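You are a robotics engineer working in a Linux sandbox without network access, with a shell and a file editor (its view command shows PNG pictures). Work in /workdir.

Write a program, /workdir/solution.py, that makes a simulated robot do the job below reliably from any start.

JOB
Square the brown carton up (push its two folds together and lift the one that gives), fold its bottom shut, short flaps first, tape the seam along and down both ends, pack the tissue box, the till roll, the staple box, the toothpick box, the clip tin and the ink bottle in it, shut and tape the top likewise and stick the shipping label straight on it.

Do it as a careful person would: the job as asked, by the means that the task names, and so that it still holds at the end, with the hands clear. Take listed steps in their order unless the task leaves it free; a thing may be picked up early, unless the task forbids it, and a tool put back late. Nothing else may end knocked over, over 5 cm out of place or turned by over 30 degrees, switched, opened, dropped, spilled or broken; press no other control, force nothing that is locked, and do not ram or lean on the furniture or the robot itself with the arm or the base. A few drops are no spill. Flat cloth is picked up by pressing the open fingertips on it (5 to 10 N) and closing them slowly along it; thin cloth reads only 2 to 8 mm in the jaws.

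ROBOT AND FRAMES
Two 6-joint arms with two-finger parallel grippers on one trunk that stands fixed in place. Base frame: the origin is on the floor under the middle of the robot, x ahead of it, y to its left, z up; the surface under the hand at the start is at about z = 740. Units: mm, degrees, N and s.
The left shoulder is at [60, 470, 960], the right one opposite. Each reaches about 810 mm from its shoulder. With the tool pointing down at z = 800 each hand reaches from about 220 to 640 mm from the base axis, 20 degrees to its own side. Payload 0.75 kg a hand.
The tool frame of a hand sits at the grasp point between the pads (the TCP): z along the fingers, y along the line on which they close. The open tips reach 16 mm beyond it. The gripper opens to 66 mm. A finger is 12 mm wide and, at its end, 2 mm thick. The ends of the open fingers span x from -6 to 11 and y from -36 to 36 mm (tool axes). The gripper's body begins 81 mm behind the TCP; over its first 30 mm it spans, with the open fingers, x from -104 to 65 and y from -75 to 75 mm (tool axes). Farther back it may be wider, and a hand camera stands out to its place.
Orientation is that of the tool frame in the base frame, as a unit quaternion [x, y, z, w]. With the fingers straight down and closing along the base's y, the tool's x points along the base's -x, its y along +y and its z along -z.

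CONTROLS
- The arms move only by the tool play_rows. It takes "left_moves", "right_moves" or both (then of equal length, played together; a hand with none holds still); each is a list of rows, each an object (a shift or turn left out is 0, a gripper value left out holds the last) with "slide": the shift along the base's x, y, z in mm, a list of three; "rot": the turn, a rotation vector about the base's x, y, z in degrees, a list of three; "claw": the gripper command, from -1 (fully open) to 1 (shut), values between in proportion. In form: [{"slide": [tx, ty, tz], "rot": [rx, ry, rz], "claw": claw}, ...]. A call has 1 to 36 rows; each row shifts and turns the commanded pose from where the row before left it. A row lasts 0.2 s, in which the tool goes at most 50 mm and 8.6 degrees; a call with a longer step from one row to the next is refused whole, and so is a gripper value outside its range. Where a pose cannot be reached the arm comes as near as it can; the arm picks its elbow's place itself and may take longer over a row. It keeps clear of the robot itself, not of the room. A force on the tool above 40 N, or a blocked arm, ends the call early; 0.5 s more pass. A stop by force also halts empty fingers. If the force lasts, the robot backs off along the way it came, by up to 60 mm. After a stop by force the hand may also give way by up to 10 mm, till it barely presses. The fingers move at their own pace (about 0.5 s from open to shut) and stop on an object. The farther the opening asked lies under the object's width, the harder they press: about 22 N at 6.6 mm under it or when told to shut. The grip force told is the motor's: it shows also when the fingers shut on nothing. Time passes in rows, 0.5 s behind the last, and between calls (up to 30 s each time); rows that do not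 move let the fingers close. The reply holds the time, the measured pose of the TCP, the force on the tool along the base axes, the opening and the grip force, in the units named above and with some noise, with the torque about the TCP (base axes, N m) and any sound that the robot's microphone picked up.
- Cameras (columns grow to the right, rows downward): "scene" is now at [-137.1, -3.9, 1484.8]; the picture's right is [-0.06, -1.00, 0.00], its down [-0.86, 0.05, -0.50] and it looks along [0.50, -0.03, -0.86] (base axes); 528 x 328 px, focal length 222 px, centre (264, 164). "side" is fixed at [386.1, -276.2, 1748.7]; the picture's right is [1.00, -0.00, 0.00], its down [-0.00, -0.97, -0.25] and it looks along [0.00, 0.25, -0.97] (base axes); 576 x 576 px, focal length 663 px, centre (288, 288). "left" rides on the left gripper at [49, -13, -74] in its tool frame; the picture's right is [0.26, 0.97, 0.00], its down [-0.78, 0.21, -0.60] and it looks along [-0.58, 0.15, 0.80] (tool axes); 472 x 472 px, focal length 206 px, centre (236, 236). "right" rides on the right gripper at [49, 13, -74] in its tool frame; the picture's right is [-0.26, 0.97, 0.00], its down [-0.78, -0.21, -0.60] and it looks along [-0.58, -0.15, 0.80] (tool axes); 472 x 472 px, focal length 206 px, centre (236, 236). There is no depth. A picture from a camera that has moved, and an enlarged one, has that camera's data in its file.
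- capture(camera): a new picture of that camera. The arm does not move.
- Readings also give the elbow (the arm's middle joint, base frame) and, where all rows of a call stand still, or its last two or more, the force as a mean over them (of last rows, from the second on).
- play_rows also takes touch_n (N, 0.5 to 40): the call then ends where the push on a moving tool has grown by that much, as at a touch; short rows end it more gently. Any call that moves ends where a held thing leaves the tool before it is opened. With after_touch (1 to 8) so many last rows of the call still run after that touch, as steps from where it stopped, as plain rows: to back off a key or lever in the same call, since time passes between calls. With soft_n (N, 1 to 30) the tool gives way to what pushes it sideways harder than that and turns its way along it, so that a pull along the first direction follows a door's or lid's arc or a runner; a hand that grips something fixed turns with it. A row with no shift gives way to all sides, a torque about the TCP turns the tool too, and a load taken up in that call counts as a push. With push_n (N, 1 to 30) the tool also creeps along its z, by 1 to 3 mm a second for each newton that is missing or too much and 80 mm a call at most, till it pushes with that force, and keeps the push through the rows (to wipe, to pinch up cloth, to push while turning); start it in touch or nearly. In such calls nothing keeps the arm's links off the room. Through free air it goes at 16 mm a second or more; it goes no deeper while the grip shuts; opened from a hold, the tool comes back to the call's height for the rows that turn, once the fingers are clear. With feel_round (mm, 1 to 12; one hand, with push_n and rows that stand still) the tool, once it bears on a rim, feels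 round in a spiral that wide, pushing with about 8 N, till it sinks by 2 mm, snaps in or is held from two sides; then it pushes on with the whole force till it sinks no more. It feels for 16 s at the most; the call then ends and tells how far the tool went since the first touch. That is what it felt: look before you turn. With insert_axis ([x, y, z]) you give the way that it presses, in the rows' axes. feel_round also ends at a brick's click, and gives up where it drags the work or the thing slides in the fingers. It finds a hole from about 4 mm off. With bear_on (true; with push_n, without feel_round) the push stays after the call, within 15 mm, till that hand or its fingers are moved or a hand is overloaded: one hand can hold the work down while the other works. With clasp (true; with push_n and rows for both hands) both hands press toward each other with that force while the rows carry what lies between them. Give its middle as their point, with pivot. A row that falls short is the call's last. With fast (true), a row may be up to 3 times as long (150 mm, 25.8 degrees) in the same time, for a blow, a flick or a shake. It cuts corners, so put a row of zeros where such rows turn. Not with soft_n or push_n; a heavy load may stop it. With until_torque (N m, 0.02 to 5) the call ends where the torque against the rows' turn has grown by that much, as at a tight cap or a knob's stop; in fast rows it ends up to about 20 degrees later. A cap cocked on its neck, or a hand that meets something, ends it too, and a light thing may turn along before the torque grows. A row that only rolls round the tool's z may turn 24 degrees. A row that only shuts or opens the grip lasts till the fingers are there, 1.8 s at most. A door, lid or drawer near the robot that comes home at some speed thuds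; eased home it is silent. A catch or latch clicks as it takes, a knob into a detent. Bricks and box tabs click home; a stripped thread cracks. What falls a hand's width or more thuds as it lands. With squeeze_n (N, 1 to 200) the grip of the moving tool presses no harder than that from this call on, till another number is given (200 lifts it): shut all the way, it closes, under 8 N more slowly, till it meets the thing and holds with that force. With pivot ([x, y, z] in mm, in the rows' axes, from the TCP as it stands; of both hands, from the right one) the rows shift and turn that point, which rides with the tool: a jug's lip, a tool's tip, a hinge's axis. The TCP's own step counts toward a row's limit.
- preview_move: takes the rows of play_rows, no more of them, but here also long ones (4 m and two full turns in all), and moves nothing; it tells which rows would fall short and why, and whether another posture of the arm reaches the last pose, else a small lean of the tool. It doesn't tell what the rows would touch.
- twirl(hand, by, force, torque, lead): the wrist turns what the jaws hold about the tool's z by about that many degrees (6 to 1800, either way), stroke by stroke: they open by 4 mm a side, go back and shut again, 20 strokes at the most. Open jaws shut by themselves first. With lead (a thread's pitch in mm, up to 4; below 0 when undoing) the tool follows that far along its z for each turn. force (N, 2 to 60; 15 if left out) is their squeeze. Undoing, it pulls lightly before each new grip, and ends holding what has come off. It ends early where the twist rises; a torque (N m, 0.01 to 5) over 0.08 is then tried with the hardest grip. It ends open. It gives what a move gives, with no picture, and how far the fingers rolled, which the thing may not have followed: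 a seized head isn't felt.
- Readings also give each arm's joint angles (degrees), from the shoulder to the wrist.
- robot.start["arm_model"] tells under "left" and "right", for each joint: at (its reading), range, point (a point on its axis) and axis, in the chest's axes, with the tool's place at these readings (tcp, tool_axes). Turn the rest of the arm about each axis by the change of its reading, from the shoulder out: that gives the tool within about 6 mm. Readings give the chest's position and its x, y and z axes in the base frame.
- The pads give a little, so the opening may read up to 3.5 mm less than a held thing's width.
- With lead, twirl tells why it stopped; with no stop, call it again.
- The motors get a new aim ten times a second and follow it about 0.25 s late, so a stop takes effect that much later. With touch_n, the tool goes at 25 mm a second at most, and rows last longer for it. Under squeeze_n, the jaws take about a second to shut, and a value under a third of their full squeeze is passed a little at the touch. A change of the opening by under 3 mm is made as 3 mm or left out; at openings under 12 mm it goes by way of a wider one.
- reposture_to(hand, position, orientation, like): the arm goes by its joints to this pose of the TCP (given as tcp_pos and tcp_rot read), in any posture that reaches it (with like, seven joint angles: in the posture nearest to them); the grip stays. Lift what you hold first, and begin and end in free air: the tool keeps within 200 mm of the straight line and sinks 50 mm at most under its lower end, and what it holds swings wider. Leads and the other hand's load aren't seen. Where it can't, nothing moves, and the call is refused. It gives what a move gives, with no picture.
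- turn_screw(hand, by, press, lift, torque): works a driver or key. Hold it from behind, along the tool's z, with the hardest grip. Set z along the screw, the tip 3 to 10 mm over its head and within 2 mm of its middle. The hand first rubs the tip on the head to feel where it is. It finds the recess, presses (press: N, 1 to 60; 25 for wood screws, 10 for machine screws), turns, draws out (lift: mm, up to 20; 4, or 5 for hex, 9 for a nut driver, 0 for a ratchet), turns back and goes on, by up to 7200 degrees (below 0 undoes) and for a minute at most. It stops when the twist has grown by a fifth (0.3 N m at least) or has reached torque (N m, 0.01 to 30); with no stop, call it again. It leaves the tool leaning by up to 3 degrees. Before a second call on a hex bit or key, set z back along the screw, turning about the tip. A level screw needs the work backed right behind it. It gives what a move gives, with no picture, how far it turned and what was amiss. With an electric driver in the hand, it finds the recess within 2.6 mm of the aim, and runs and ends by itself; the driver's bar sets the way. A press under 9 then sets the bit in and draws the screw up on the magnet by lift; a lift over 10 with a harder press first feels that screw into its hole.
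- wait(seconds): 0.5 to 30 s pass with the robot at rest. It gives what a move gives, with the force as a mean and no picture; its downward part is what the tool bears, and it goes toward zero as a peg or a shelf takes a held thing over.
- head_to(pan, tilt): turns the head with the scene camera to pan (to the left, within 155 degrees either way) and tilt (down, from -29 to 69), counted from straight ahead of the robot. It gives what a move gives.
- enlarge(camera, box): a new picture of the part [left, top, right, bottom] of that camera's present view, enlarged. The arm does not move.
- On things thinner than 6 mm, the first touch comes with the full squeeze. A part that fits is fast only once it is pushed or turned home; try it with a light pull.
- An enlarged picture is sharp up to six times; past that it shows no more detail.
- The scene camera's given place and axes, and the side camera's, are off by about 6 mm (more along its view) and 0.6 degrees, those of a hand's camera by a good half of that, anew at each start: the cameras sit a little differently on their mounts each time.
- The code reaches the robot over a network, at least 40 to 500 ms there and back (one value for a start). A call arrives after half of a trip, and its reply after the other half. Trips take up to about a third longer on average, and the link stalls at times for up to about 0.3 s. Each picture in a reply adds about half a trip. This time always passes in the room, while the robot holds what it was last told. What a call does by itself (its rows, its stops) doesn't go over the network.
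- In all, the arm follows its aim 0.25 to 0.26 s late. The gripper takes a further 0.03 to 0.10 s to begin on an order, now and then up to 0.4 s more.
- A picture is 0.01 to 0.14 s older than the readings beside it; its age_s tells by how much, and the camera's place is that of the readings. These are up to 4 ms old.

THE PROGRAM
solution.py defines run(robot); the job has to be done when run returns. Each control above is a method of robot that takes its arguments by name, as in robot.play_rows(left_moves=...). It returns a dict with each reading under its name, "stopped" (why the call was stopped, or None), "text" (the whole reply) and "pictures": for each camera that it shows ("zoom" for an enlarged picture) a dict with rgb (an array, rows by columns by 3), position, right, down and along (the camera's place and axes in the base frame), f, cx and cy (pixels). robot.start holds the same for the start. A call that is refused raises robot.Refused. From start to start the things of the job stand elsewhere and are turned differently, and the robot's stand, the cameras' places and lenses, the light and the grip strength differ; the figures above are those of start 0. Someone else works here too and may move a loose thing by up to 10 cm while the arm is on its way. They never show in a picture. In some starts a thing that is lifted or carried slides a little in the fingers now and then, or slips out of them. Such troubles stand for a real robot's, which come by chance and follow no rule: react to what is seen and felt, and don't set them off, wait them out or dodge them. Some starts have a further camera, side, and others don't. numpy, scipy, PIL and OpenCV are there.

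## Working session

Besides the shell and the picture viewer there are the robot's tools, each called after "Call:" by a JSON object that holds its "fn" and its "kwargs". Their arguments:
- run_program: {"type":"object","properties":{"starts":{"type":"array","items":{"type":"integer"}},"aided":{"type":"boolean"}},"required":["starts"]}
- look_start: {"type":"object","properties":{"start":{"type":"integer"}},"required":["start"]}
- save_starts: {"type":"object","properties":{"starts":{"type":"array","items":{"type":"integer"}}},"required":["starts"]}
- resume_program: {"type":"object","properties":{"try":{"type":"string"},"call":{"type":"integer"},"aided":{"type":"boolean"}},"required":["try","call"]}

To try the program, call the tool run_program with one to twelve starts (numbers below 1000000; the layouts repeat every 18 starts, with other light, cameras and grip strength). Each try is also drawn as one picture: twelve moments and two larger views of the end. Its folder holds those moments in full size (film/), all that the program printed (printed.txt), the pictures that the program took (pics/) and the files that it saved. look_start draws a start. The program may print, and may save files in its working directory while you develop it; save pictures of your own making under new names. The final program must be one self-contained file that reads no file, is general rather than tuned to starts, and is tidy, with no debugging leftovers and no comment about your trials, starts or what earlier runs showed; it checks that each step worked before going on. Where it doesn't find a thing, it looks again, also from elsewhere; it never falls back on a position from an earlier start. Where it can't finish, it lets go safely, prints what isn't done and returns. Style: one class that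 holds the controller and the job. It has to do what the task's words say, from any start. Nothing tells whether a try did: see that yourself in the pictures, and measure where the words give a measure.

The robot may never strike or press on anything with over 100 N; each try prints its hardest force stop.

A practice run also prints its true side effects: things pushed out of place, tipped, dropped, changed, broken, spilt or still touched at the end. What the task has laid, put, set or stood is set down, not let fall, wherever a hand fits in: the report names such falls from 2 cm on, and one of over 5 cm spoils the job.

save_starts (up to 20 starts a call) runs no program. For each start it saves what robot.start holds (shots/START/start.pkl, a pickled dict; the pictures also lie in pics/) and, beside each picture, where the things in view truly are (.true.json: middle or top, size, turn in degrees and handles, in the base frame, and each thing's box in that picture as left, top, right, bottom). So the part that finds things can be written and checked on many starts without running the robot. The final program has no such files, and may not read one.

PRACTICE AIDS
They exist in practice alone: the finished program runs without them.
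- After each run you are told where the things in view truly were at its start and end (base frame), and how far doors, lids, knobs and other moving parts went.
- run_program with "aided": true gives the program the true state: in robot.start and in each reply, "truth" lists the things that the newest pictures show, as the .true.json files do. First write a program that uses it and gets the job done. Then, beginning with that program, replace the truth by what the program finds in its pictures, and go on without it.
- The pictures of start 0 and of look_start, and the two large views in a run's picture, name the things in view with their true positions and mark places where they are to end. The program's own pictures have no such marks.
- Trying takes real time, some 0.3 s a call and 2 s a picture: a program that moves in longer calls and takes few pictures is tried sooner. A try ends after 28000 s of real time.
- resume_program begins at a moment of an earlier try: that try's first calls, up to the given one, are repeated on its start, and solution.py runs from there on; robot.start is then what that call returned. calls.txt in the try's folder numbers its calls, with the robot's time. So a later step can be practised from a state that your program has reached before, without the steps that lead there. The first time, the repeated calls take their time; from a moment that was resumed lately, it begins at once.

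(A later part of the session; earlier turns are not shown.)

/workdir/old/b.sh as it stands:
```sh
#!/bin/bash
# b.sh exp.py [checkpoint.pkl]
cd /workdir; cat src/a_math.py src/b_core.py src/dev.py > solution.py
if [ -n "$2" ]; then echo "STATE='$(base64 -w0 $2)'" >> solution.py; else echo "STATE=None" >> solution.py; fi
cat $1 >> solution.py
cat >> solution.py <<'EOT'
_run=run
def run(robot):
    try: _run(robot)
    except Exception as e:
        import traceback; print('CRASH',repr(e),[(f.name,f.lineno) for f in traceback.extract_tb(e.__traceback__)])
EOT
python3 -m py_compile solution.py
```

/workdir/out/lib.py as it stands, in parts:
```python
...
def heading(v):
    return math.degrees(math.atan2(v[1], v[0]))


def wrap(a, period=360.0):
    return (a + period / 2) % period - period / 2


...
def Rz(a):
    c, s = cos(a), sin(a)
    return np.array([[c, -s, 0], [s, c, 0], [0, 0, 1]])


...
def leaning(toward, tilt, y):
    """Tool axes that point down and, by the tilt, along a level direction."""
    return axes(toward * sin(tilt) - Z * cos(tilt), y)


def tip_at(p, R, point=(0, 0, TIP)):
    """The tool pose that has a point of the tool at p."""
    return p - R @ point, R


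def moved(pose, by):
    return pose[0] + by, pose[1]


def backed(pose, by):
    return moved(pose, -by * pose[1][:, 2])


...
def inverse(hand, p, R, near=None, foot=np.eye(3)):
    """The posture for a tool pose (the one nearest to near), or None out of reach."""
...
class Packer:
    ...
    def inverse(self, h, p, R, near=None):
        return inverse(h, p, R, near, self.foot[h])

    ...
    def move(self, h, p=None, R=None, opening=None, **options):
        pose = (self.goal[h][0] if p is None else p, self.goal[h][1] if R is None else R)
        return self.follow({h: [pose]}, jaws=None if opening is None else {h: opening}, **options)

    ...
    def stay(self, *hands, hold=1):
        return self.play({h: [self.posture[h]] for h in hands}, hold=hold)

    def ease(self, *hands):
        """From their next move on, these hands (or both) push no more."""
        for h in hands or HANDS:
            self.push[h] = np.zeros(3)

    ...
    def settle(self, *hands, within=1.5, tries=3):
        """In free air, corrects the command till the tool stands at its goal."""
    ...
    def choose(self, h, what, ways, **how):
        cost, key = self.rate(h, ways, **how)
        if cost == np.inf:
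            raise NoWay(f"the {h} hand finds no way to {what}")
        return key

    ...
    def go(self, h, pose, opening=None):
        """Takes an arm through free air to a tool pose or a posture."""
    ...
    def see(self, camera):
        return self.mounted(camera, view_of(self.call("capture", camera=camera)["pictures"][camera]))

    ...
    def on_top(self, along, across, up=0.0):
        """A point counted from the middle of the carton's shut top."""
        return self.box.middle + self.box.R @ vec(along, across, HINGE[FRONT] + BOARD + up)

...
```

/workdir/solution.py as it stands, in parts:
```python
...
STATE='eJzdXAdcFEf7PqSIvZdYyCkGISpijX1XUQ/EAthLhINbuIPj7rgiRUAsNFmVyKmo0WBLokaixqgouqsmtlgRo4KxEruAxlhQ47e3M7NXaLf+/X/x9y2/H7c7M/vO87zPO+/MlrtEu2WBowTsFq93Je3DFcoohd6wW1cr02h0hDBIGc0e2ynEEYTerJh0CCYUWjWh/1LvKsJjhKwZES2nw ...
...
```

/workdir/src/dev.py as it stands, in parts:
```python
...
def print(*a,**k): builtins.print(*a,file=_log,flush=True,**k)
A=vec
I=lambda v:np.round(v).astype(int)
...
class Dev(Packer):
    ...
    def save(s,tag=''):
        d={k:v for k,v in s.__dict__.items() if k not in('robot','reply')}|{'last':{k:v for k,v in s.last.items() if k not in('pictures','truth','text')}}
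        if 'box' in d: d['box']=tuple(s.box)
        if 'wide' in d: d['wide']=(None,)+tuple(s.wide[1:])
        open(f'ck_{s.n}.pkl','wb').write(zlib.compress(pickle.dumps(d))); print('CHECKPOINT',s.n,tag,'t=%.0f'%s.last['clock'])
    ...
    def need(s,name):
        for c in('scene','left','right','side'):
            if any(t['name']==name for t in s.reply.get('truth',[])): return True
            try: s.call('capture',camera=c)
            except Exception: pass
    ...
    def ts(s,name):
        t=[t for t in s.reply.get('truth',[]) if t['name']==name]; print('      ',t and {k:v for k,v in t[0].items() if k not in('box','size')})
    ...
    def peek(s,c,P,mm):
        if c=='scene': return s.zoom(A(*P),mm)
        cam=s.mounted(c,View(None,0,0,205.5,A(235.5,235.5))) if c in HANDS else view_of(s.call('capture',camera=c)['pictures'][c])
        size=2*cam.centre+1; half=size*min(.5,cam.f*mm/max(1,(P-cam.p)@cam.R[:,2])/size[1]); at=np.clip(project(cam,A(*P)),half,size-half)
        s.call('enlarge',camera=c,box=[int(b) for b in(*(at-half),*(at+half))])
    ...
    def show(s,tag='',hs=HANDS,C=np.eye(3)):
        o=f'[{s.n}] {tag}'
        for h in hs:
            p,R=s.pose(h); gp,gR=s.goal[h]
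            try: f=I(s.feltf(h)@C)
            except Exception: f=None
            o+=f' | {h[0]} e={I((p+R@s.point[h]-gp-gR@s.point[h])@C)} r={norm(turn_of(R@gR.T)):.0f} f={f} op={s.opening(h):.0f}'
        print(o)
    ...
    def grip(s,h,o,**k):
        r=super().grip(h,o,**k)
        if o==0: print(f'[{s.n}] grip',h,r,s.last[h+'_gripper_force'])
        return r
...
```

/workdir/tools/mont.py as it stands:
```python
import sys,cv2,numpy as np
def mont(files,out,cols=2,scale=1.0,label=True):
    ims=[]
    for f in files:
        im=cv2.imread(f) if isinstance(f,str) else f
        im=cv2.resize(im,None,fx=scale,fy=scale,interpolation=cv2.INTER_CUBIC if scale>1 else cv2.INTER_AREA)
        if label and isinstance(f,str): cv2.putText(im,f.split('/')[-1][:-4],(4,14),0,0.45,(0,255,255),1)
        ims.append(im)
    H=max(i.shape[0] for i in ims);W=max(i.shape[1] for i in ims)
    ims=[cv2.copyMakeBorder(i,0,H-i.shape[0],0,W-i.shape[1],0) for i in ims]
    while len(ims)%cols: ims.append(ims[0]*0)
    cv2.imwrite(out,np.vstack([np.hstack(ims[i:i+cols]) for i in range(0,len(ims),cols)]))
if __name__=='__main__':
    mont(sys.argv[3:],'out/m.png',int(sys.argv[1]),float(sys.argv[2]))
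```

```bash
cd /workdir && cat src/dev.py; cat b.sh v.sh dry.sh; cat e.py; ls tools; cat tools/L.py tools/lay.py tools/t3.py
```

```text
import builtins, pickle, base64, json, traceback, zlib
np.set_printoptions(precision=1,suppress=True,linewidth=200)
_log=open('log.txt','w')
def print(*a,**k): builtins.print(*a,file=_log,flush=True,**k)
A=vec
I=lambda v:np.round(v).astype(int)
def pack_view(v): return (np.clip(v.rgb+.5,0,255).astype(np.uint8),)+tuple(v[1:])
EDGE=[230,260,230,245,320,240,255,290,260,245,240,270,280,260,235,245,300,240]
LAY=[(420,-77),(485,-79),(441,-155),(462,-31),(518,-66),(490,-182),(452,-121),(503,-135),(492,-126),(449,-75),(480,-128),(516,-139),(506,-128),(510,-205),(451,-81),(455,-93),(538,-184),(493,-114)]
SIDES=('front','right','back','left')
def true_box(truth,near):
    T={t['name'][13:]:t for t in truth if t['name'].startswith('brown carton')}
    now=lambda n,d=0:T.get(n,{}).get('now',d)
    cs=[now(n,None) for n in('left wall','right wall')]+[180-now('back wall') if 'back wall' in T else None]; cs=[c for c in cs if c is not None]
    corner=np.mean(cs) if cs else 90.
    fl=min(near.lower)>80; up,lo=(tuple(now(f'{k} {e} flap',d) for k in SIDES) for e,d in(('bottom',90*(fl or min(near.upper)>80)),('top',90*(fl and min(near.upper)>80))))
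    names=[n for k in SIDES for n in((k+' wall' if k!='front' else ''),k+' bottom flap',k+' top flap')]
    def res(x,R0):
        R=turn(x[3:6])@R0; P=panels(Box(x[:3],R,x[6],up,lo)); o=[[(x[6]-corner)*(3 if cs else .01)]]
        for i,n in enumerate(names):
            if n in T:
                o.append(P[i][1]-T[n]['centre'])
                if 'axis' in T[n]: o.append(60*np.cross(P[i][0][:,0 if i%3 else 2],T[n]['axis']))
        return np.concatenate(o)
    f,R0=min(((least_squares(res,np.r_[near.middle,0,0,0,corner],args=(near.R@M,)),near.R@M) for M in(np.eye(3),Rx(180),Ry(180),Rz(180))),key=lambda c:c[0].cost)
    x=f.x; R=turn(x[3:6])@R0; c=x[6]; sw=lambda a,o:tuple(a[i] for i in o)
    bs=[Box(x[:3],R,c,up,lo),Box(x[:3],R@Rz(180),c,sw(up,(2,3,0,1)),sw(lo,(2,3,0,1))),Box(x[:3],R@Rx(180),180-c,sw(lo,(2,1,0,3)),sw(up,(2,1,0,3))),Box(x[:3],R@Ry(180),180-c,sw(lo,(0,3,2,1)),sw(up,(0,3,2,1)))]
    return min(bs,key=lambda b:norm(turn_of(b.R@near.R.T)))
class Dev(Packer):
    n=0
    def __init__(s,robot,state=None):
        s.reply=robot.start; s.known={}
        if state:
            s.robot=robot; s.__dict__.update(pickle.loads(zlib.decompress(base64.b64decode(state))))
            s.things.pop('red tape gun',0); s.__dict__.setdefault('gun_home',s.gun); s.__dict__.setdefault('goods',{}); s.__dict__.setdefault('packed',[])
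            if 'box' in s.__dict__: s.box=Box(*s.box)
            if 'wide' in s.__dict__: s.wide=View(*s.wide)
            if 'left_tcp_pos' in robot.start: s.last=robot.start
        else: super().__init__(robot)
        for t in robot.start.get('truth',[]): s.known[t['name']]=t
    def call(s,name,**k):
        r=super().call(name,**k); s.n+=1; s.reply=r
        if r.get('stopped'): print(f'   [{s.n}] STOP',r['stopped'][:110])
        if r.get('heard') and r['heard']!='rip': print(f'   [{s.n}] HEARD',r['heard'])
        for l in r.get('text','').split('\n'):
            if 'out of reach' in l: print(f'   [{s.n}]',l[:170])
        for t in r.get('truth',[]): s.known[t['name']]=t
        return r
    def save(s,tag=''):
        d={k:v for k,v in s.__dict__.items() if k not in('robot','reply')}|{'last':{k:v for k,v in s.last.items() if k not in('pictures','truth','text')}}
        if 'box' in d: d['box']=tuple(s.box)
        if 'wide' in d: d['wide']=(None,)+tuple(s.wide[1:])
        open(f'ck_{s.n}.pkl','wb').write(zlib.compress(pickle.dumps(d))); print('CHECKPOINT',s.n,tag,'t=%.0f'%s.last['clock'])
    def dump(s,tag,**d):
        d={k:pack_view(v) if isinstance(v,View) else v for k,v in d.items()}
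        pickle.dump(d|{'truth':s.reply.get('truth'),'known':s.known,'q':{h:s.joints(h) for h in HANDS},'open':{h:s.opening(h) for h in HANDS}},open(f'd_{s.n:04d}_{tag}.pkl','wb'))
    def need(s,name):
        for c in('scene','left','right','side'):
            if any(t['name']==name for t in s.reply.get('truth',[])): return True
            try: s.call('capture',camera=c)
            except Exception: pass
    def thing(s,name): return s.known.get(name)
    def cs(s):
        T={t['name']:t for t in s.reply.get('truth',[])}; o=''
        for n in('brown carton','brown carton inside'):
            if n in T: t=T[n]; o+=f"{n[13:15]}{I(t.get('centre',t.get('top')))} yaw={t['yaw']:.0f} tilt={t.get('tilt')} "; break
        for n,t in sorted(T.items()):
            if 'now' in t and abs(t['now']-90)>2.5 and abs(t['now'])>2.5: o+=''.join(w[0].upper() if i==0 else w[0] for i,w in enumerate(n.split()[2:4]))+f"={t['now']:.0f} "
        print('      ',o)
    def ts(s,name):
        t=[t for t in s.reply.get('truth',[]) if t['name']==name]; print('      ',t and {k:v for k,v in t[0].items() if k not in('box','size')})
    def true_grip(s):
        t=[t for t in s.reply.get('truth',[]) if t['name']=='red tape gun']
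        if not t: return None
        p,R=s.pose('right'); c,h=(A(*t[0]['centre'])-p)@R,(A(*t[0]['handles'][0])-p)@R; d=c-h
        a=np.degrees(np.arctan2(-d[0],d[2])); w=np.degrees(np.arcsin(d[1]/norm(d)))-10
        return a,w,h+3.6*unit(d*(1,0,1)),t[0]
    def gs(s):
        g=s.true_grip()
        if g and s.opening('right')<30 and norm(g[2])<60:
            print('       gun angle %.0f wag %.0f grip'%g[:2],I(g[2]),'tilt',g[3]['tilt'],'roller',I((s.tip('right')-s.on_top(0,0))@s.box.R),'low',g[3]['foot_top_z'][0],'op %.1f'%s.opening('right'))
    def find_grasp(s):
        v=s.see('right'); hv=s.zoom(s.pose('right')[0]-110*Z,190); s.need('red tape gun'); a,w,h,t=s.true_grip(); Am=holding_gun(np.zeros(3),np.eye(3),a)[1]; d=Am@(h-A(0,0,3))
        g=A(a,d[0],-d[2]-7); s.dump('held',view=v,head=hv,balls=np.vstack([s.balls(h) for h in HANDS]),guess=s.__dict__.get('grasp'),true=g,wag=w,tool=s.pose('right')); print('grasp',g,'y %.0f'%d[1]); s.carry_gun(g)
    def true_roller(s):
        s.call('capture',camera='scene'); g=s.true_grip()
        if not g: return ''
        t=g[3]; R=s.pose('right')[1]; G=R@holding_gun(np.zeros(3),np.eye(3),g[0],0,0,-g[1])[1].T
        return f"TRUE {I((A(*t['centre'])+G@ROLLER-s.on_top(0,0))@s.box.R)} a={g[0]:.0f} wag={g[1]:.0f} tilt={t['tilt']} lean={np.degrees(np.arcsin(G[2,1])):.0f} yaw={np.degrees(G[:,2]@s.box.R[:,0]):.0f}"
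    def roll(s,*a):
        o=super().roll(*a); heard=s.last.get('heard'); print(f'[{s.n}]',*a,'off',I(o),'felt',I(s.felt),'steer',I(s.steer),s.true_roller() if s.watch else '',heard or ''); s.last['heard']=heard; return o
    watch=False
    def peek(s,c,P,mm):
        if c=='scene': return s.zoom(A(*P),mm)
        cam=s.mounted(c,View(None,0,0,205.5,A(235.5,235.5))) if c in HANDS else view_of(s.call('capture',camera=c)['pictures'][c])
        size=2*cam.centre+1; half=size*min(.5,cam.f*mm/max(1,(P-cam.p)@cam.R[:,2])/size[1]); at=np.clip(project(cam,A(*P)),half,size-half)
        s.call('enlarge',camera=c,box=[int(b) for b in(*(at-half),*(at+half))])
    def feltf(s,h):
        q=s.joints(h); cmd=inverse(h,*s.aim[h],q-s.zero[h])
        d=cmd+s.zero[h]+sag(h,q)-q-wind_up(h,q,*s.load[h])
        J=np.column_stack([wind_up(h,q,e,s.point[h]) for e in np.eye(3)])
        return np.linalg.lstsq(J/JOINT_FRICTION[:,None],d/JOINT_FRICTION,rcond=None)[0]
    def show(s,tag='',hs=HANDS,C=np.eye(3)):
        o=f'[{s.n}] {tag}'
        for h in hs:
            p,R=s.pose(h); gp,gR=s.goal[h]
            try: f=I(s.feltf(h)@C)
            except Exception: f=None
            o+=f' | {h[0]} e={I((p+R@s.point[h]-gp-gR@s.point[h])@C)} r={norm(turn_of(R@gR.T)):.0f} f={f} op={s.opening(h):.0f}'
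        print(o)
    def adjust(s,place,sightings):
        0 and s.dump('cal',place=place,mount=dict(s.mount),sightings=[(c,q,pack_view(v),(r[0][1:],r[1])) for c,q,v,r in sightings])
        super().adjust(place,sightings); print('views',len(sightings),'flat',s.flat)
    def true_survey(s):
        for tag,P in (('goods',A(490,s.flat[1]+310,770)),('gun',A(440,s.flat[1]-390,770))): s.dump(tag,view=s.zoom(P,220),wide=s.mounted('scene',s.wide))
        for n,t in s.known.items():
            if 'size' in t and 'centre' in t and 'carton' not in n and n!='red tape gun': s.things[n]=[(Rz(t['yaw']),A(*t['centre']),A(*t['size'])/2)]
        for g in('till roll','clip tin','ink bottle'): t=s.known[g]; s.things[g]=round_thing(*t['centre'][:2],t['size'][0]/2,t['size'][2],748)
        s.edge=EDGE[int(np.argmin([norm(s.flat[:2]-p) for p in LAY]))]
        s.set_gun(); s.gun_home=s.gun
    def find_gun(s):
        s.dump('gun',view=s.zoom(A(*s.gun[:2],770),200),balls=np.vstack([s.balls(h) for h in HANDS])); g=s.gun; s.need('red tape gun'); s.set_gun(); t=s.known['red tape gun']; print(f'[{s.n}] gun off',s.gun-g,t['centre'][2],t.get('tilt'))
    def find_good(s,n):
        s.__dict__.setdefault('goods',{}); t=s.known[n]; g=s.goods.get(n,A(*t['centre'][:2],t['yaw'],748))
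        s.dump('good',view=s.zoom(A(*g[:2],770),130),name=n,guess=g,balls=np.vstack([s.balls(h) for h in HANDS])); t=s.known[n]
        s.goods[n]=A(*t['centre'][:2],t['yaw'],t['foot_top_z'][0]); s.things[n]=good_blocks(n,*s.goods[n]); print(f'[{s.n}]',n,s.goods[n],'off',(s.goods[n]-g)[:2],'tilt',t['tilt'],'' if t in s.reply['truth'] else 'HIDDEN')
    def find_goods(s):
        s.dump('goods',view=s.zoom(A(470,90,770),260),guess=dict(s.goods),packed=list(s.packed),box=tuple(s.box),balls=np.vstack([s.balls(h) for h in HANDS]))
        for n in GOODS:
            t=s.known[n]; g=s.goods.get(n); p=A(*t['centre'][:2],t['yaw'],t['foot_top_z'][0])
            if g is None or t in s.reply['truth']:
                if g is not None and norm((p-g)[:2])>.1: print(f'[{s.n}]',n,p,'off',(p-g)[:2],'%.0f'%wrap(p[2]-g[2],180),'tilt',t['tilt'])
                s.goods[n]=p; s.things[n]=good_blocks(n,*p)
    def set_gun(s):
        t=s.known['red tape gun']; G,C=A(*t['centre']),Rz(t['yaw']); s.gun=A(*G[:2],t['yaw'])
        s.things['gun']=[(C,G+C@A(-93,-17,0),A(65,11,20)),(C,G+C@A(125,-35,0),A(30,28,29))]+[(C@Rz(a),G+C@A(43,7.5,0),A(53,22,29)) for a in(0,45,90,135)]
    def find_flat(s):
        s.dump('flat',view=s.zoom(A(*s.flat[:2],740)+Rz(s.flat[2])[:,0]*80,190),guess=s.flat); b=true_box(s.reply['truth'],lying(*s.flat)); f=A(*panels(b)[0][1][:2],heading(b.R[:,0]))
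        print(f'[{s.n}] flat',f,'off',f-s.flat); s.flat=f; s.things['carton']=flat_carton(*f)
    def find_box(s):
        v=s.zoom(s.box.middle,210); b=true_box(s.reply['truth'],s.box)
        if min(s.box.lower)>80: b=b._replace(lower=s.box.lower)
        s.dump('box',view=v,guess=tuple(s.box),true=tuple(b),balls=np.vstack([s.balls(h) for h in HANDS]))
        print(f'[{s.n}] box',I(b.middle),'yaw %.0f'%heading(b.R[:,0]),'off',I(b.middle-s.box.middle),I(turn_of(b.R@s.box.R.T)),'corner %.0f'%b.corner,I(b.upper),I(b.lower)); s.box=b; s.things['carton']=panels(b)
    def squeeze(s,place,*a):
        super().squeeze(place,*a)
        if a[0] in(135,): s.show(f'th={a[0]} span={s.span():.0f}',C=Rz(place[2]))
    def prise_open(s,k):
        r=super().prise_open(k); print('prise',k,r); return r
    verbose=False
    def grip(s,h,o,**k):
        r=super().grip(h,o,**k)
        if o==0: print(f'[{s.n}] grip',h,r,s.last[h+'_gripper_force'])
        return r
    def follow(s,paths,*a,**k):
        r=super().follow(paths,*a,**k)
        if s.verbose: s.show(hs=list(paths),C=s.box.R); s.cs(); s.gs()
        return r
def checkpointed(*names):
    for nm in names:
        def f(s,*a,_f=getattr(Dev,nm),_n=nm,**k): s.save(_n); return _f(s,*a,**k)
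        setattr(Dev,nm,f)
def verbose(*names):
    for nm in names:
        def f(s,*a,_f=getattr(Dev,nm),**k):
            Dev.verbose=True
            try: return _f(s,*a,**k)
            finally: Dev.verbose=False
        setattr(Dev,nm,f)
def after(name,f):
    g=getattr(Dev,name)
    def w(s,*a,**k): r=g(s,*a,**k); f(s); return r
    setattr(Dev,name,w)
def stepwise(look=None):
    f=Dev.follow
    def g(s,paths,*a,**k):
        for i in range(len(next(iter(paths.values())))):
            r=f(s,{h:p[i:i+1] for h,p in paths.items()},*a,**k)
            if look: look(s)
            if r: return r
    Dev.follow=g
#!/bin/bash
# b.sh exp.py [checkpoint.pkl]
cd /workdir; cat src/[0-9]*.py src/dev.py > solution.py
if [ -n "$2" ]; then echo "STATE='$(base64 -w0 $2)'" >> solution.py; else echo "STATE=None" >> solution.py; fi
cat $1 >> solution.py
cat >> solution.py <<'EOT'
_run=run
def run(robot):
    try: _run(robot)
    except Exception as e:
        print('CRASH',repr(e),[(f.name,f.lineno) for f in traceback.extract_tb(e.__traceback__)][2:])
    robot.head_to(pan=120,tilt=-20)
EOT
python3 -m py_compile solution.py
#!/bin/bash
# v.sh n cols scale : log + last n pics of the newest run
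cd /workdir; R=$(ls -d runs/* | tail -1); echo $R; cut -c1-230 $R/log.txt | tail -${4:-70}
python3 tools/mont.py ${2:-3} ${3:-1} $(ls $R/pics/*${5:-zoom}.png | sort -V | tail -${1:-3})
#!/bin/bash
# dry.sh stmts... : Dry on all layouts, 2 procs
cd /workdir; L=$(python3 -c "
import glob
H=sorted({int(f.split('start')[1].split('/')[0])%18 for f in glob.glob('/workdir/runs/*/d_*_gun.pkl')})
print(','.join(map(str,H[::2])),','.join(map(str,H[1::2])))")
export OMP_NUM_THREADS=1
python3 tools/t3.py ${L% *} "$@" > /tmp/o0 2>&1 & python3 tools/t3.py ${L#* } "$@" > /tmp/o1 2>&1; wait; cat /tmp/o0 /tmp/o1
def run(robot):
    b=Dev(robot,STATE); t=b.known['shipping label']; print(t, b.known['label feeder'])
    C=Rz(t['yaw']); L=A(*t['centre']); h='left'
    b.peek('scene',A(806,-126,873),170); b.peek('scene',A(770,-250,800),60)
    for e in ((0,-170,40),(-130,-110,10),(-30,-60,150)):
        b.go(h,b.choose(h,'see',[(0,[p],p) for r in range(0,360,20) for p in [b.eye_pose(h,L+C@e,L+C@(0,-40,0),r)]],least=5),66); b.peek(h,L+C@(0,-30,0),80)
L.py
berth.py
cal1.py
cal2.py
cal3.py
cal4.py
k.py
kin.py
lay.py
mont.py
ov.py
t3.py
top.py
u.py
import glob,pickle,json,sys,os,time
sys.path.insert(0,'/workdir/tools')
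from mont import mont
_src=''.join(open(f).read() for f in sorted(glob.glob('/workdir/src/[0-9]*.py')))
open('/workdir/out/lib.py','w').write(_src)
exec(compile(_src,'/workdir/out/lib.py','exec'))
np.set_printoptions(precision=1,suppress=True,linewidth=200)
A=vec
def bgr(v): return np.ascontiguousarray(np.clip(v.rgb if hasattr(v,'rgb') else v,0,255).astype(np.uint8)[:,:,::-1])
def dots(im,uv,col=(0,255,0),r=1):
    for q in np.reshape(uv,(-1,2)):
        if abs(q).max()<5000: cv2.circle(im,(int(round(q[0]*8)),int(round(q[1]*8))),int(r*8),col,-1,cv2.LINE_AA,3)
    return im
exec(open('/workdir/tools/L.py').read())
EDGE=[230,260,230,245,320,240,255,290,260,245,240,270,280,260,235,245,300,240]
def truth(n):
    for f in sorted(glob.glob('/workdir/runs/*/d_*_gun.pkl')):
        if int(f.split('start')[1].split('/')[0])%18==n: return pickle.load(open(f,'rb'))['known']
HAVE=sorted({int(f.split('start')[1].split('/')[0])%18 for f in glob.glob('/workdir/runs/*/d_*_gun.pkl')})
class Dry(Packer):
    def __init__(s,n):
        class R: start=pickle.load(open(f'/workdir/shots/{n}/start.pkl','rb'))
        s.dry=False; super().__init__(R); s.dry=True; s.known=K=truth(n); s.jaw={h:66 for h in HANDS}; s.log=[]; s.no=n
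        for h in HANDS: s.posture[h]=PARK.copy(); s.goal[h]=s.forward(h,PARK)
        t=K['brown carton inside']; s.flat=A(*(t['top']+Rz(t['yaw'])[:,1]*45)[:2],t['yaw']); s.edge=EDGE[n]
        m=A(*s.flat[:2],0)+Rz(s.flat[2])[:,0]*80; s.things['sheet']=[standing(m[0]+330,m[1],0,(200,600,400))]
        for nm,t in K.items():
            if 'size' in t and 'centre' in t and 'carton' not in nm and nm!='red tape gun': s.things[nm]=[(Rz(t['yaw']),A(*t['centre']),A(*t['size'])/2)]
        for g in('till roll','clip tin','ink bottle'): t=K[g]; s.things[g]=round_thing(*t['centre'][:2],t['size'][0]/2,t['size'][2],748)
        t=K['red tape gun']; G,C=A(*t['centre']),Rz(t['yaw']); s.gun=A(*G[:2],t['yaw'])
        s.things['gun']=[(C,G+C@A(-93,-17,0),A(65,11,20)),(C,G+C@A(125,-35,0),A(30,28,29))]+[(C@Rz(a),G+C@A(43,7.5,0),A(53,22,29)) for a in(0,45,90,135)]
    def joints(s,h): return s.posture[h] if s.dry else super().joints(h)
    def opening(s,h): return s.jaw[h]
    def play(s,postures,jaws=None,hold=0,**o):
        s.jaw.update(jaws or {})
        for k in range(len(next(iter(postures.values())))):
            for h in postures: s.posture[h]=postures[h][k]
            s.log.append((dict(s.posture),dict(s.jaw),{h:s.balls(h) for h in HANDS}))
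        for h in postures: s.goal[h]=s.forward(h,s.posture[h])
    def find_flat(s): s.things['carton']=flat_carton(*s.flat)
    def slide_flat(s,p): f=s.flat; super().slide_flat(p); s.note+=f' slide{np.round(s.flat-f)}'
    def span(s): return max(super().span(),371) if s.tip('right')[2]<760 else super().span()
    note=''
    def report(s,tag='',skip=('carton',*GOODS)):
        o=f'{s.no:2d} {tag}'
        for h in HANDS:
            qs=[l[0][h] for l in s.log]; k=int(np.argmin([min(margin(q),q[2]-24,abs(q[4])) for q in qs])); q=qs[k]
            B=[l[2][h] for l in s.log]
            c=min((gaps(np.vstack([x[(20 if nm=='table' else 0):] for x in B]),bs).min(),nm[:7]) for nm,bs in s.things.items() if nm not in skip)
            o+=f' | {h[0]} sl {min(margin(q),q[2]-24,abs(q[4])):3.0f}@{k}/{len(qs)} {np.round(q).astype(int)} q2max {max(q[2] for q in qs):.0f} cl {c[0]:3.0f} {c[1]:7s}'
        d=[]
        for l in s.log:
            a,b=(l[2][h] for h in HANDS); d.append((cdist(a[:,:3],b[:,:3])-a[:,3:]-b[:,3]).min())
        print(' '.join(o.split()),f'arms {min(d):.0f}@{np.argmin(d)}',s.note); s.log=[]; s.note=''
    def find_box(s): s.things['carton']=panels(s.box)
    def grip(s,h,o,**k): super().grip(h,o); return max(o,2)
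    def choose(s,h,what,ways,near=None,want=20.,least=0.,**where):
        ways=list(ways)
        try: return super().choose(h,what,ways,want=want,least=least,**where)
        except Trouble:
            if not ways: raise
            res=[]
            for i,(c,poses,key) in enumerate(ways):
                qs=[near]
                for p in poses: qs.append(s.inverse(h,*p,qs[-1]))
                sl=[slack(q) for q in qs[1:]]; res.append((sum(min(x,3) for x in sl),i,sl,qs[1:]))
            res=sorted(res,key=lambda r:-r[0])[:30]
            if min(res[0][2])>=2:
                rm,r=max(((s.room(h,r[3],**where),r) for r in res if min(r[2])>=2),key=lambda c:c[0].min()); B=s.balls(h,r[3][rm.argmin()],where.get('opening'))
                print('   way',r[1],'room',rm.astype(int),sorted((int(gaps(B,bs).min()),nm) for nm,bs in s.things.items())[:3])
            else: r=res[0]; print('   way',r[1],'slack',np.array(r[2]).astype(int),r[3][int(np.argmin(r[2]))])
            raise
    def find_good(s,n):
        s.__dict__.setdefault('goods',{}); t=s.known[n]; s.goods.setdefault(n,A(*t['centre'][:2],t['yaw'],748)); s.width=GOODS[n].width
    width=2
    def grip(s,h,o,**k): super().grip(h,o); return max(o,s.width)
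    def find_grasp(s): pass
    def find_gun(s): pass
    def packing(s): s.box=Box(A(*s.work_place((420,-400))[:2],792.25),Rz(-95),90,(0,0,0,0),(90,)*4); s.find_box()
    def find_goods(s):
        for n in GOODS: t=s.known[n]; s.goods.setdefault(n,A(*t['centre'][:2],t['yaw'],748)); s.things[n]=good_blocks(n,*s.goods[n])
    def carry(s,h,n,*a,**k): s.width=GOODS[n].width; r=super().carry(h,n,*a,**k); s.note+=f' {h[0]}:{n[:3]}'; return r
    def swivel(s,n): super().swivel(n); s.note+=f' SW:{n[:3]}'
    def top(s,best=(385,-168)):
        for n in GOODS: s.things.pop(n,0)
        s.gun_home=s.gun; p=s.work_place((420,-400)); s.box=Box(A(*s.work_place(best)[:2],792.25),Rz(-95),90,(0,0,0,0),(90,)*4); s.find_box(); s.note=f'{p[:2]} {s.box.middle[:2]}'
    def take_gun(s,a): s.width=22; r=super().take_gun(a); s.width=2; return r
exec(open('/workdir/tools/lay.py').read())
for n in map(int,sys.argv[1].split(',')) if sys.argv[1]!='all' else HAVE:
    b=Dry(n); b.box=upright(*b.work_place(),76); b.find_box()
    for f in sys.argv[2:]:
        try: exec(f.lstrip('-'))
        except Trouble as e: print(n,f,e,b.note[:150]); break
        if b.log and f[0]!='-': b.report(f[:14])
        b.log=[]
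```

```bash
cd /workdir && ls -d runs/* | tail -5; ./v.sh 5 3 1 10; cat runs/097*/log.txt | head -3
```

```text
runs/093_start10
runs/094_start10
runs/095_start10
runs/096_start10
runs/097_start10
runs/097_start10
{'name': 'shipping label', 'centre': [577.0, 174.0, 823.0], 'size': [76.0, 114.0, 0.0], 'yaw': -83.0, 'tilt': 0, 'foot_top_z': [822.0, 824.0]} {'name': 'label feeder', 'centre': [602.0, 177.0, 785.0], 'size': [120.0, 118.0, 75.0],
{'name': 'shipping label', 'centre': [577.0, 174.0, 823.0], 'size': [76.0, 114.0, 0.0], 'yaw': -83.0, 'tilt': 0, 'foot_top_z': [822.0, 824.0]} {'name': 'label feeder', 'centre': [602.0, 177.0, 785.0], 'size': [120.0, 118.0, 75.0], 'yaw': -83.0, 'tilt': 0, 'foot_top_z': [748.0, 823.0]}
```

View /workdir/out/m.png

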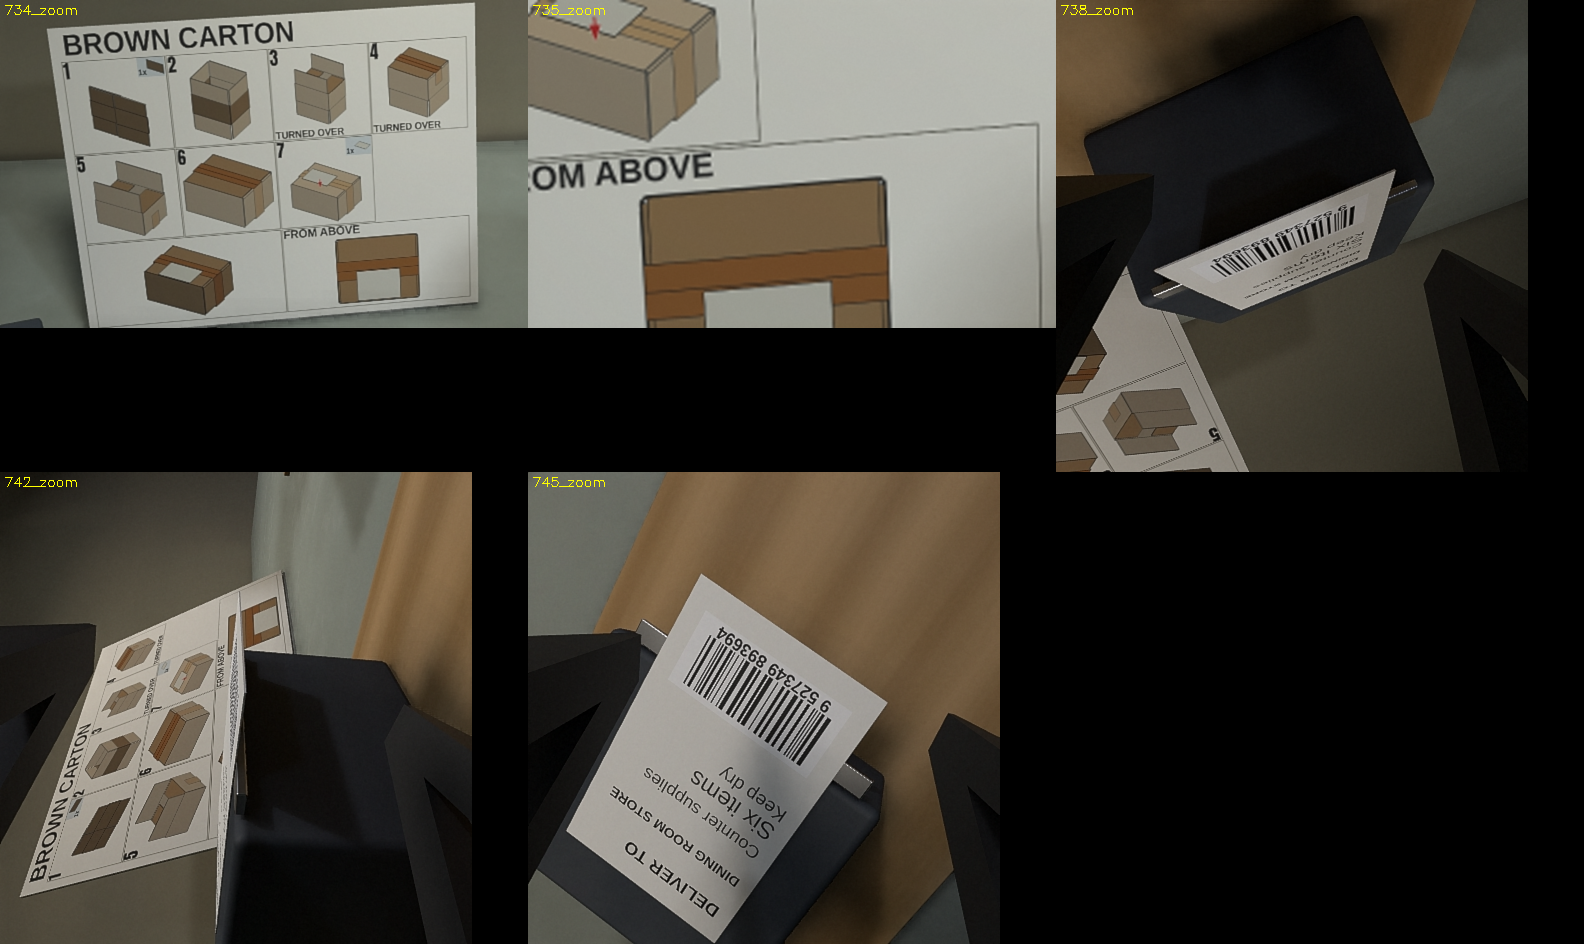

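```bash
cd /workdir && cat > e.py <<'EOF'
def run(robot):
    b=Dev(robot,STATE); t=b.known['shipping label']
    C=Rz(t['yaw']); L=A(*t['centre']); h='left'; print(list(b.things))
    b.things.pop('shipping label',0)
    ways=[]
    for a,dip,flip in product(range(-60,61,10),(15,20),(1,-1)):
        d=C@Rz(a)[:,1]; R=leaning(d,90-dip,flip*Z); p=tip_at(L+C@(0,-57+16,0),R)
        ways.append((abs(a)/10+dip/5,[backed(p,40),p,moved(p,C@(0,-60,60))],(a,dip,flip,p)))
    a,dip,flip,p=b.choose(h,'label',ways,opening=20,touching=('label feeder',),least=3); print(a,dip,flip,b.inverse(h,*p))
    b.go(h,backed(p,40),20); b.settle(h); b.move(h,*p,step=10); b.settle(h); b.see(h); b.peek('scene',L,100)
    print(b.grip(h,0)); b.see(h); b.need('shipping label'); b.ts('shipping label'); b.save('pinched')
    for by in ((0,0,15),(0,0,35),(0,-20,60),(0,-60,100)):
        b.move(h,*moved(p,C@by),step=8); b.show(hs=[h],C=C); b.peek('scene',L+C@by,100); b.need('shipping label'); b.ts('shipping label'); b.see(h)
    b.save('peeled')
EOF
./b.sh e.py runs/094_start10/ck_651.pkl
```

```text
(no output)
```

Call:
{"fn": "resume_program", "kwargs": {"try": "094_start10", "call": 651, "aided": true}}

```text
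start 10: the program ran to its end; ended at 1272 s after 24 calls; force stops 0; side effects: tc label is still touched; picture: runs/098_start10/film.png
truly, at the start (base frame, mm): tissue box middle [453.0, 236.0, 768.0], turned 7.0 degrees; brown carton inside top [436.0, -119.0, 823.0], turned -101.0 degrees; till roll middle [473.0, 81.0, 776.0], turned -83.0 degrees; staple box middle [357.0, 224.0, 761.0], turned 7.0 degrees; toothpick box middle [377.0, 69.0, 763.0], turned 7.0 degrees; clip tin middle [367.0, 146.0, 762.0], turned -83.0 degrees; ink bottle middle [463.0, 159.0, 779.0], turned -83.0 degrees; shipping label middle [577.0, 173.0, 823.0], turned -83.0 degrees; brown carton left bottom flap middle [399.0, -86.0, 748.0], turned to 0.0 degrees (shut 90.0, open 0.0); brown carton front bottom flap middle [390.0, -110.0, 742.0], turned to 0.0 degrees (shut 90.0, open 0.0); goods board middle [498.0, 163.0, 744.0], turned -83.0 degrees; brown carton left wall middle [485.0, -103.0, 748.0], turned to 2.0 degrees (shut 90.0, open 0.0); brown carton back bottom flap middle [359.0, -267.0, 751.0], turned to 0.0 degrees (shut 90.0, open 0.0); brown carton back wall middle [449.0, -285.0, 751.0], turned to 178.0 degrees (shut 90.0, open 0.0); label feeder middle [603.0, 176.0, 785.0], turned -83.0 degrees; brown carton left top flap middle [570.0, -120.0, 748.0], turned to 0.0 degrees (shut 90.0, open 0.0)
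truly, at the end (base frame, mm): brown carton middle [461.0, -181.0, 792.0], turned -96.0 degrees; shipping label middle [512.0, 171.0, 897.0], turned -82.0 degrees; goods board middle [497.0, 165.0, 744.0], turned -83.0 degrees; label feeder middle [603.0, 177.0, 785.0], turned -83.0 degrees; brown carton left wall middle [392.0, -64.0, 792.0], turned to 91.1 degrees (shut 90.0, open 0.0); brown carton left top flap middle [387.0, -104.0, 839.0], turned to 90.0 degrees (shut 90.0, open 0.0); red tape gun middle [435.0, -471.0, 777.0], turned -10.0 degrees; tape gun board middle [441.0, -483.0, 744.0], turned -99.0 degrees; brown carton front top flap middle [421.0, -176.0, 843.0], turned to 90.3 degrees (shut 90.0, open 0.0); brown carton back top flap middle [340.0, -163.0, 843.0], turned to 90.3 degrees (shut 90.0, open 0.0); brown carton right wall middle [368.0, -276.0, 792.0], turned to 91.1 degrees (shut 90.0, open 0.0); brown carton right top flap middle [374.0, -236.0, 839.0], turned to 90.0 degrees (shut 90.0, open 0.0); brown carton back wall middle [299.0, -159.0, 792.0], turned to 88.9 degrees (shut 90.0, open 0.0)
truly, parts that move: brown carton left bottom flap turns from 90 (shut) to 0 (open) degrees: 0 at the start, 0 to 0 on the way, 0 at the end; brown carton front bottom flap turns from 90 (shut) to 0 (open) degrees: 0 at the start, 0 to 0 on the way, 0 at the end; brown carton left wall turns from 90 (shut) to 0 (open) degrees: 2 at the start, 2 to 91.1 on the way, 91.1 at the end; brown carton back bottom flap turns from 90 (shut) to 0 (open) degrees: 0 at the start, 0 to 0 on the way, 0 at the end; brown carton back wall turns from 90 (shut) to 0 (open) degrees: 178 at the start, 88.9 to 178 on the way, 88.9 at the end; brown carton left top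 flap turns from 90 (shut) to 0 (open) degrees: 0 at the start, 0 to 90 on the way, 90 at the end; brown carton right wall turns from 90 (shut) to 0 (open) degrees: 91.1 at the start, 91.1 to 91.1 on the way, 91.1 at the end; brown carton right top flap turns from 90 (shut) to 0 (open) degrees: 90 at the start, 90 to 90 on the way, 90 at the end
```

```bash
cd /workdir && R=runs/098_start10; cut -c1-220 $R/log.txt; python3 tools/mont.py 4 0.8 $(ls $R/pics/*.png | sort -V | tail -11)
```

```text
['table', 'trunk', 'sheet', 'shipping label', 'goods board', 'label feeder', 'tape gun board', 'carton', 'gun']
0 15 1 [  50.4   45.8  100.6 -109.5   59.7   57. ]
[661] grip left 0.3 31.5
0.3
       {'name': 'shipping label', 'centre': [577.0, 174.0, 827.0], 'yaw': -83.0, 'tilt': 0, 'foot_top_z': [823.0, 832.0]}
CHECKPOINT 662 pinched t=1258
[663]  | l e=[-1  0 -5] r=0 f=[0 1 1] op=0
       {'name': 'shipping label', 'centre': [576.0, 177.0, 830.0], 'yaw': -83.0, 'tilt': 4, 'foot_top_z': [823.0, 836.0]}
[666]  | l e=[-1  1 -4] r=0 f=[-1 -1  2] op=0
       {'name': 'shipping label', 'centre': [575.0, 177.0, 840.0], 'yaw': -83.0, 'tilt': 19, 'foot_top_z': [823.0, 857.0]}
[669]  | l e=[-2  2 -4] r=0 f=[-2 -4  5] op=0
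       {'name': 'shipping label', 'centre': [551.0, 175.0, 857.0], 'yaw': -83.0, 'tilt': 31, 'foot_top_z': [831.0, 883.0]}
[672]  | l e=[-3  2 -3] r=1 f=[-2 -4  4] op=0
       {'name': 'shipping label', 'centre': [512.0, 171.0, 897.0], 'yaw': -82.0, 'tilt': 31, 'foot_top_z': [871.0, 924.0]}
CHECKPOINT 674 peeled t=1268
```

View /workdir/out/m.png

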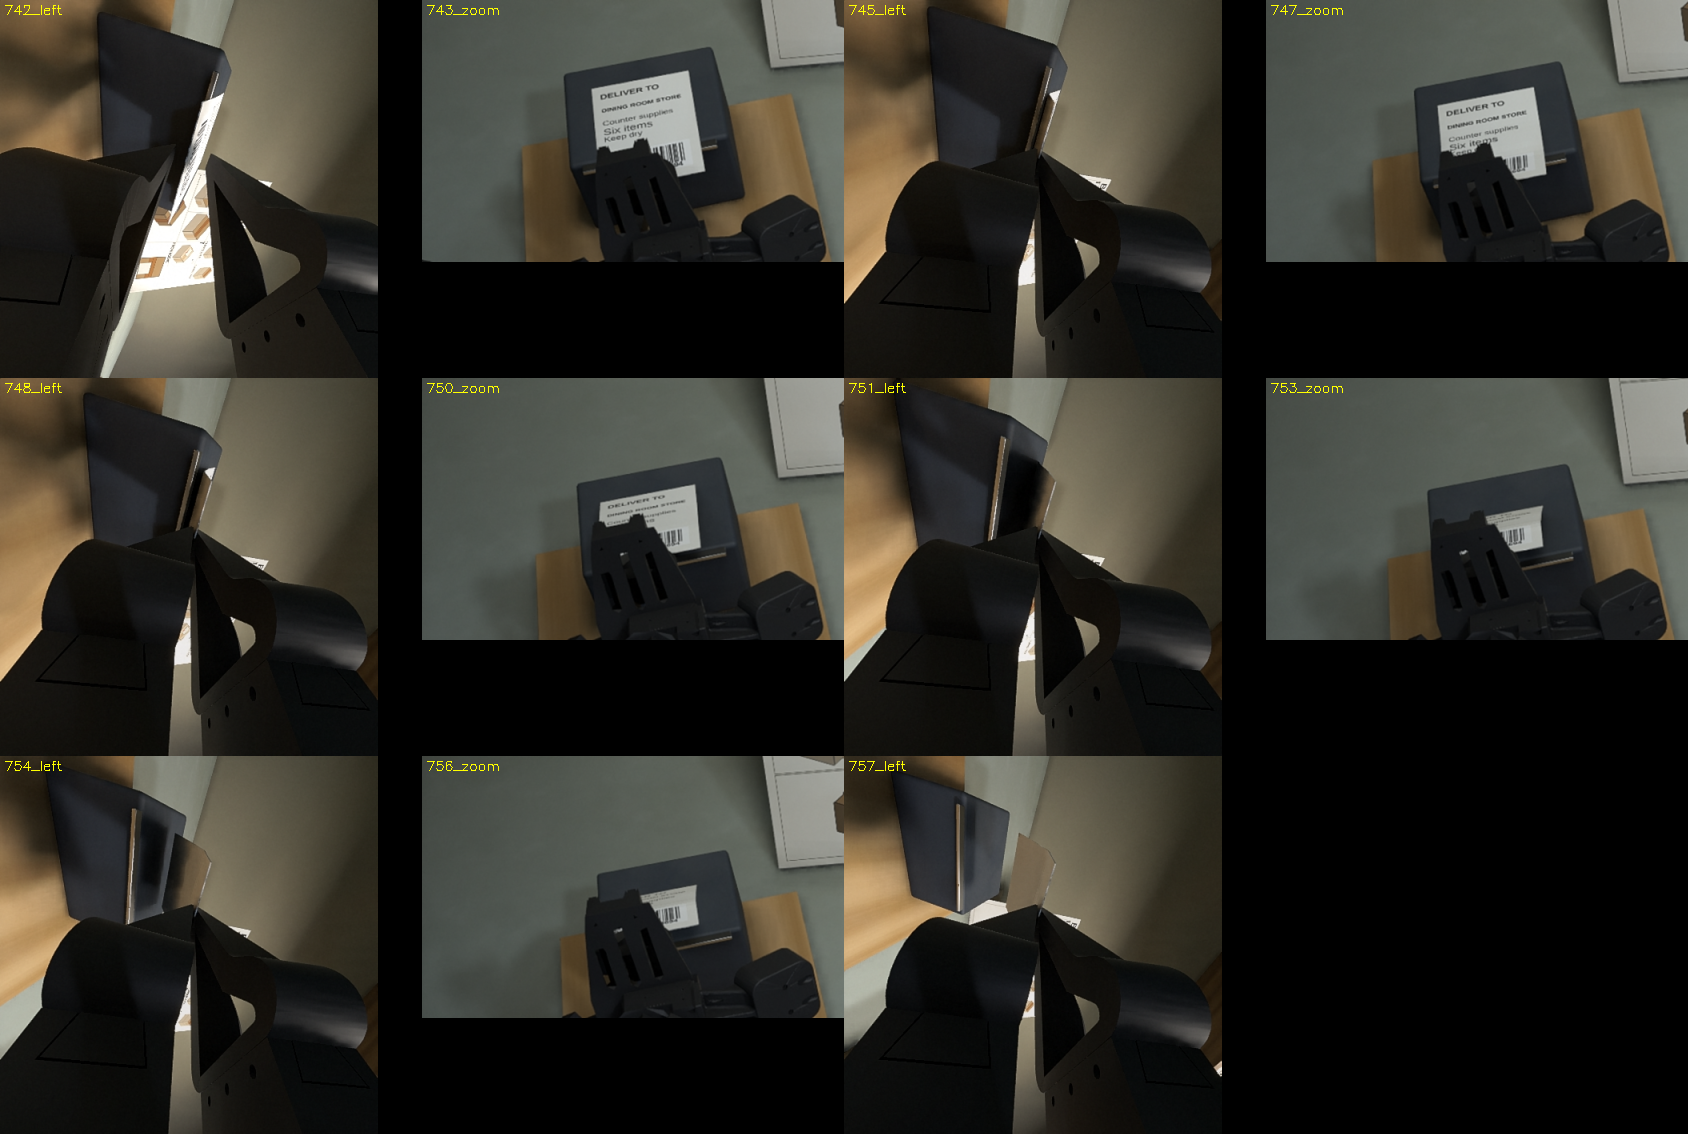

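```bash
cd /workdir && cat > e.py <<'EOF'
def run(robot):
    b=Dev(robot,STATE); h='left'; u,v,_=b.box.R.T
    def st(tag):
        b.peek('scene',b.on_top(0,-30,10),90); b.need('shipping label'); t=b.known['shipping label']
        print(f'[{b.n}]',tag,I((A(*t['centre'])-b.on_top(0,0))@b.box.R),'yaw',wrap(t['yaw']+90-heading(u),180),t['tilt'],t['foot_top_z'])
    R=leaning(u,90-20,Z); P=lambda al,up:tip_at(b.on_top(al,-40,up),R)
    b.go(h,P(-31,110)); b.move(h,*P(-29,75)); b.settle(h); st('above')
    Rr=leaning(-u,25,v); Q=lambda al,up:tip_at(b.on_top(al,-40,up),Rr)
    b.go('right',Q(70,70),40); b.see('right')
    for al,up in ((-29,56),(-35,40),(-39,25),(-40,14)):
        b.move(h,*P(al,up),step=6); st(f'{al} {up}'); b.show(hs=[h],C=b.box.R)
    b.see('right'); b.save('laid')
    b.move('right',*Q(35,20)); b.settle('right'); b.move('right',*Q(35,1),step=6); b.push['right']=-8*Z; b.stay('right'); st('pressed'); b.show(C=b.box.R)
    b.grip(h,12); st('opened'); b.see('right'); b.move(h,*backed(P(-40,14),45),step=8); st('left away'); b.see('right'); b.save('left away')
    b.ease(); b.move('right',*Q(35,40)); st('right up'); b.see('right')
EOF
./b.sh e.py runs/098_start10/ck_674.pkl
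```

```text
(no output)
```

Call:
{"fn": "resume_program", "kwargs": {"try": "098_start10", "call": 674, "aided": true}}

```text
start 10: the program ran to its end; ended at 1310 s after 33 calls; force stops 0; side effects: none; picture: runs/099_start10/film.png
truly, at the start (base frame, mm): tissue box middle [453.0, 236.0, 768.0], turned 7.0 degrees; brown carton inside top [436.0, -119.0, 823.0], turned -101.0 degrees; till roll middle [473.0, 81.0, 776.0], turned -83.0 degrees; staple box middle [357.0, 224.0, 761.0], turned 7.0 degrees; toothpick box middle [377.0, 69.0, 763.0], turned 7.0 degrees; clip tin middle [367.0, 146.0, 762.0], turned -83.0 degrees; ink bottle middle [463.0, 159.0, 779.0], turned -83.0 degrees; shipping label middle [577.0, 173.0, 823.0], turned -83.0 degrees; brown carton left bottom flap middle [399.0, -86.0, 748.0], turned to 0.0 degrees (shut 90.0, open 0.0); brown carton front bottom flap middle [390.0, -110.0, 742.0], turned to 0.0 degrees (shut 90.0, open 0.0); goods board middle [498.0, 163.0, 744.0], turned -83.0 degrees; brown carton left wall middle [485.0, -103.0, 748.0], turned to 2.0 degrees (shut 90.0, open 0.0); brown carton back bottom flap middle [359.0, -267.0, 751.0], turned to 0.0 degrees (shut 90.0, open 0.0); brown carton back wall middle [449.0, -285.0, 751.0], turned to 178.0 degrees (shut 90.0, open 0.0); label feeder middle [603.0, 176.0, 785.0], turned -83.0 degrees; brown carton left top flap middle [570.0, -120.0, 748.0], turned to 0.0 degrees (shut 90.0, open 0.0)
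truly, at the end (base frame, mm): brown carton middle [463.0, -182.0, 792.0], turned -95.0 degrees; shipping label middle [325.0, -164.0, 845.0], turned 172.0 degrees; brown carton left top flap middle [387.0, -106.0, 839.0], turned to 89.9 degrees (shut 90.0, open 0.0); brown carton back top flap middle [341.0, -167.0, 843.0], turned to 90.2 degrees (shut 90.0, open 0.0); brown carton right top flap middle [376.0, -238.0, 839.0], turned to 89.9 degrees (shut 90.0, open 0.0); brown carton left wall middle [391.0, -66.0, 792.0], turned to 91.1 degrees (shut 90.0, open 0.0); brown carton front top flap middle [422.0, -178.0, 843.0], turned to 90.2 degrees (shut 90.0, open 0.0); brown carton back wall middle [300.0, -163.0, 792.0], turned to 88.9 degrees (shut 90.0, open 0.0); brown carton right wall middle [371.0, -279.0, 792.0], turned to 91.1 degrees (shut 90.0, open 0.0); goods board middle [497.0, 165.0, 744.0], turned -83.0 degrees; red tape gun middle [435.0, -471.0, 777.0], turned -10.0 degrees; tape gun board middle [441.0, -483.0, 744.0], turned -99.0 degrees; label feeder middle [603.0, 177.0, 785.0], turned -83.0 degrees
truly, parts that move: brown carton left bottom flap turns from 90 (shut) to 0 (open) degrees: 0 at the start, 0 to 0 on the way, 0 at the end; brown carton front bottom flap turns from 90 (shut) to 0 (open) degrees: 0 at the start, 0 to 0 on the way, 0 at the end; brown carton left wall turns from 90 (shut) to 0 (open) degrees: 2 at the start, 2 to 91.1 on the way, 91.1 at the end; brown carton back bottom flap turns from 90 (shut) to 0 (open) degrees: 0 at the start, 0 to 0 on the way, 0 at the end; brown carton back wall turns from 90 (shut) to 0 (open) degrees: 178 at the start, 88.9 to 178 on the way, 88.9 at the end; brown carton left top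 flap turns from 90 (shut) to 0 (open) degrees: 0 at the start, 0 to 90 on the way, 89.9 at the end; brown carton right wall turns from 90 (shut) to 0 (open) degrees: 91.1 at the start, 91.1 to 91.1 on the way, 91.1 at the end; brown carton right top flap turns from 90 (shut) to 0 (open) degrees: 90 at the start, 89.9 to 90 on the way, 89.9 at the end
```

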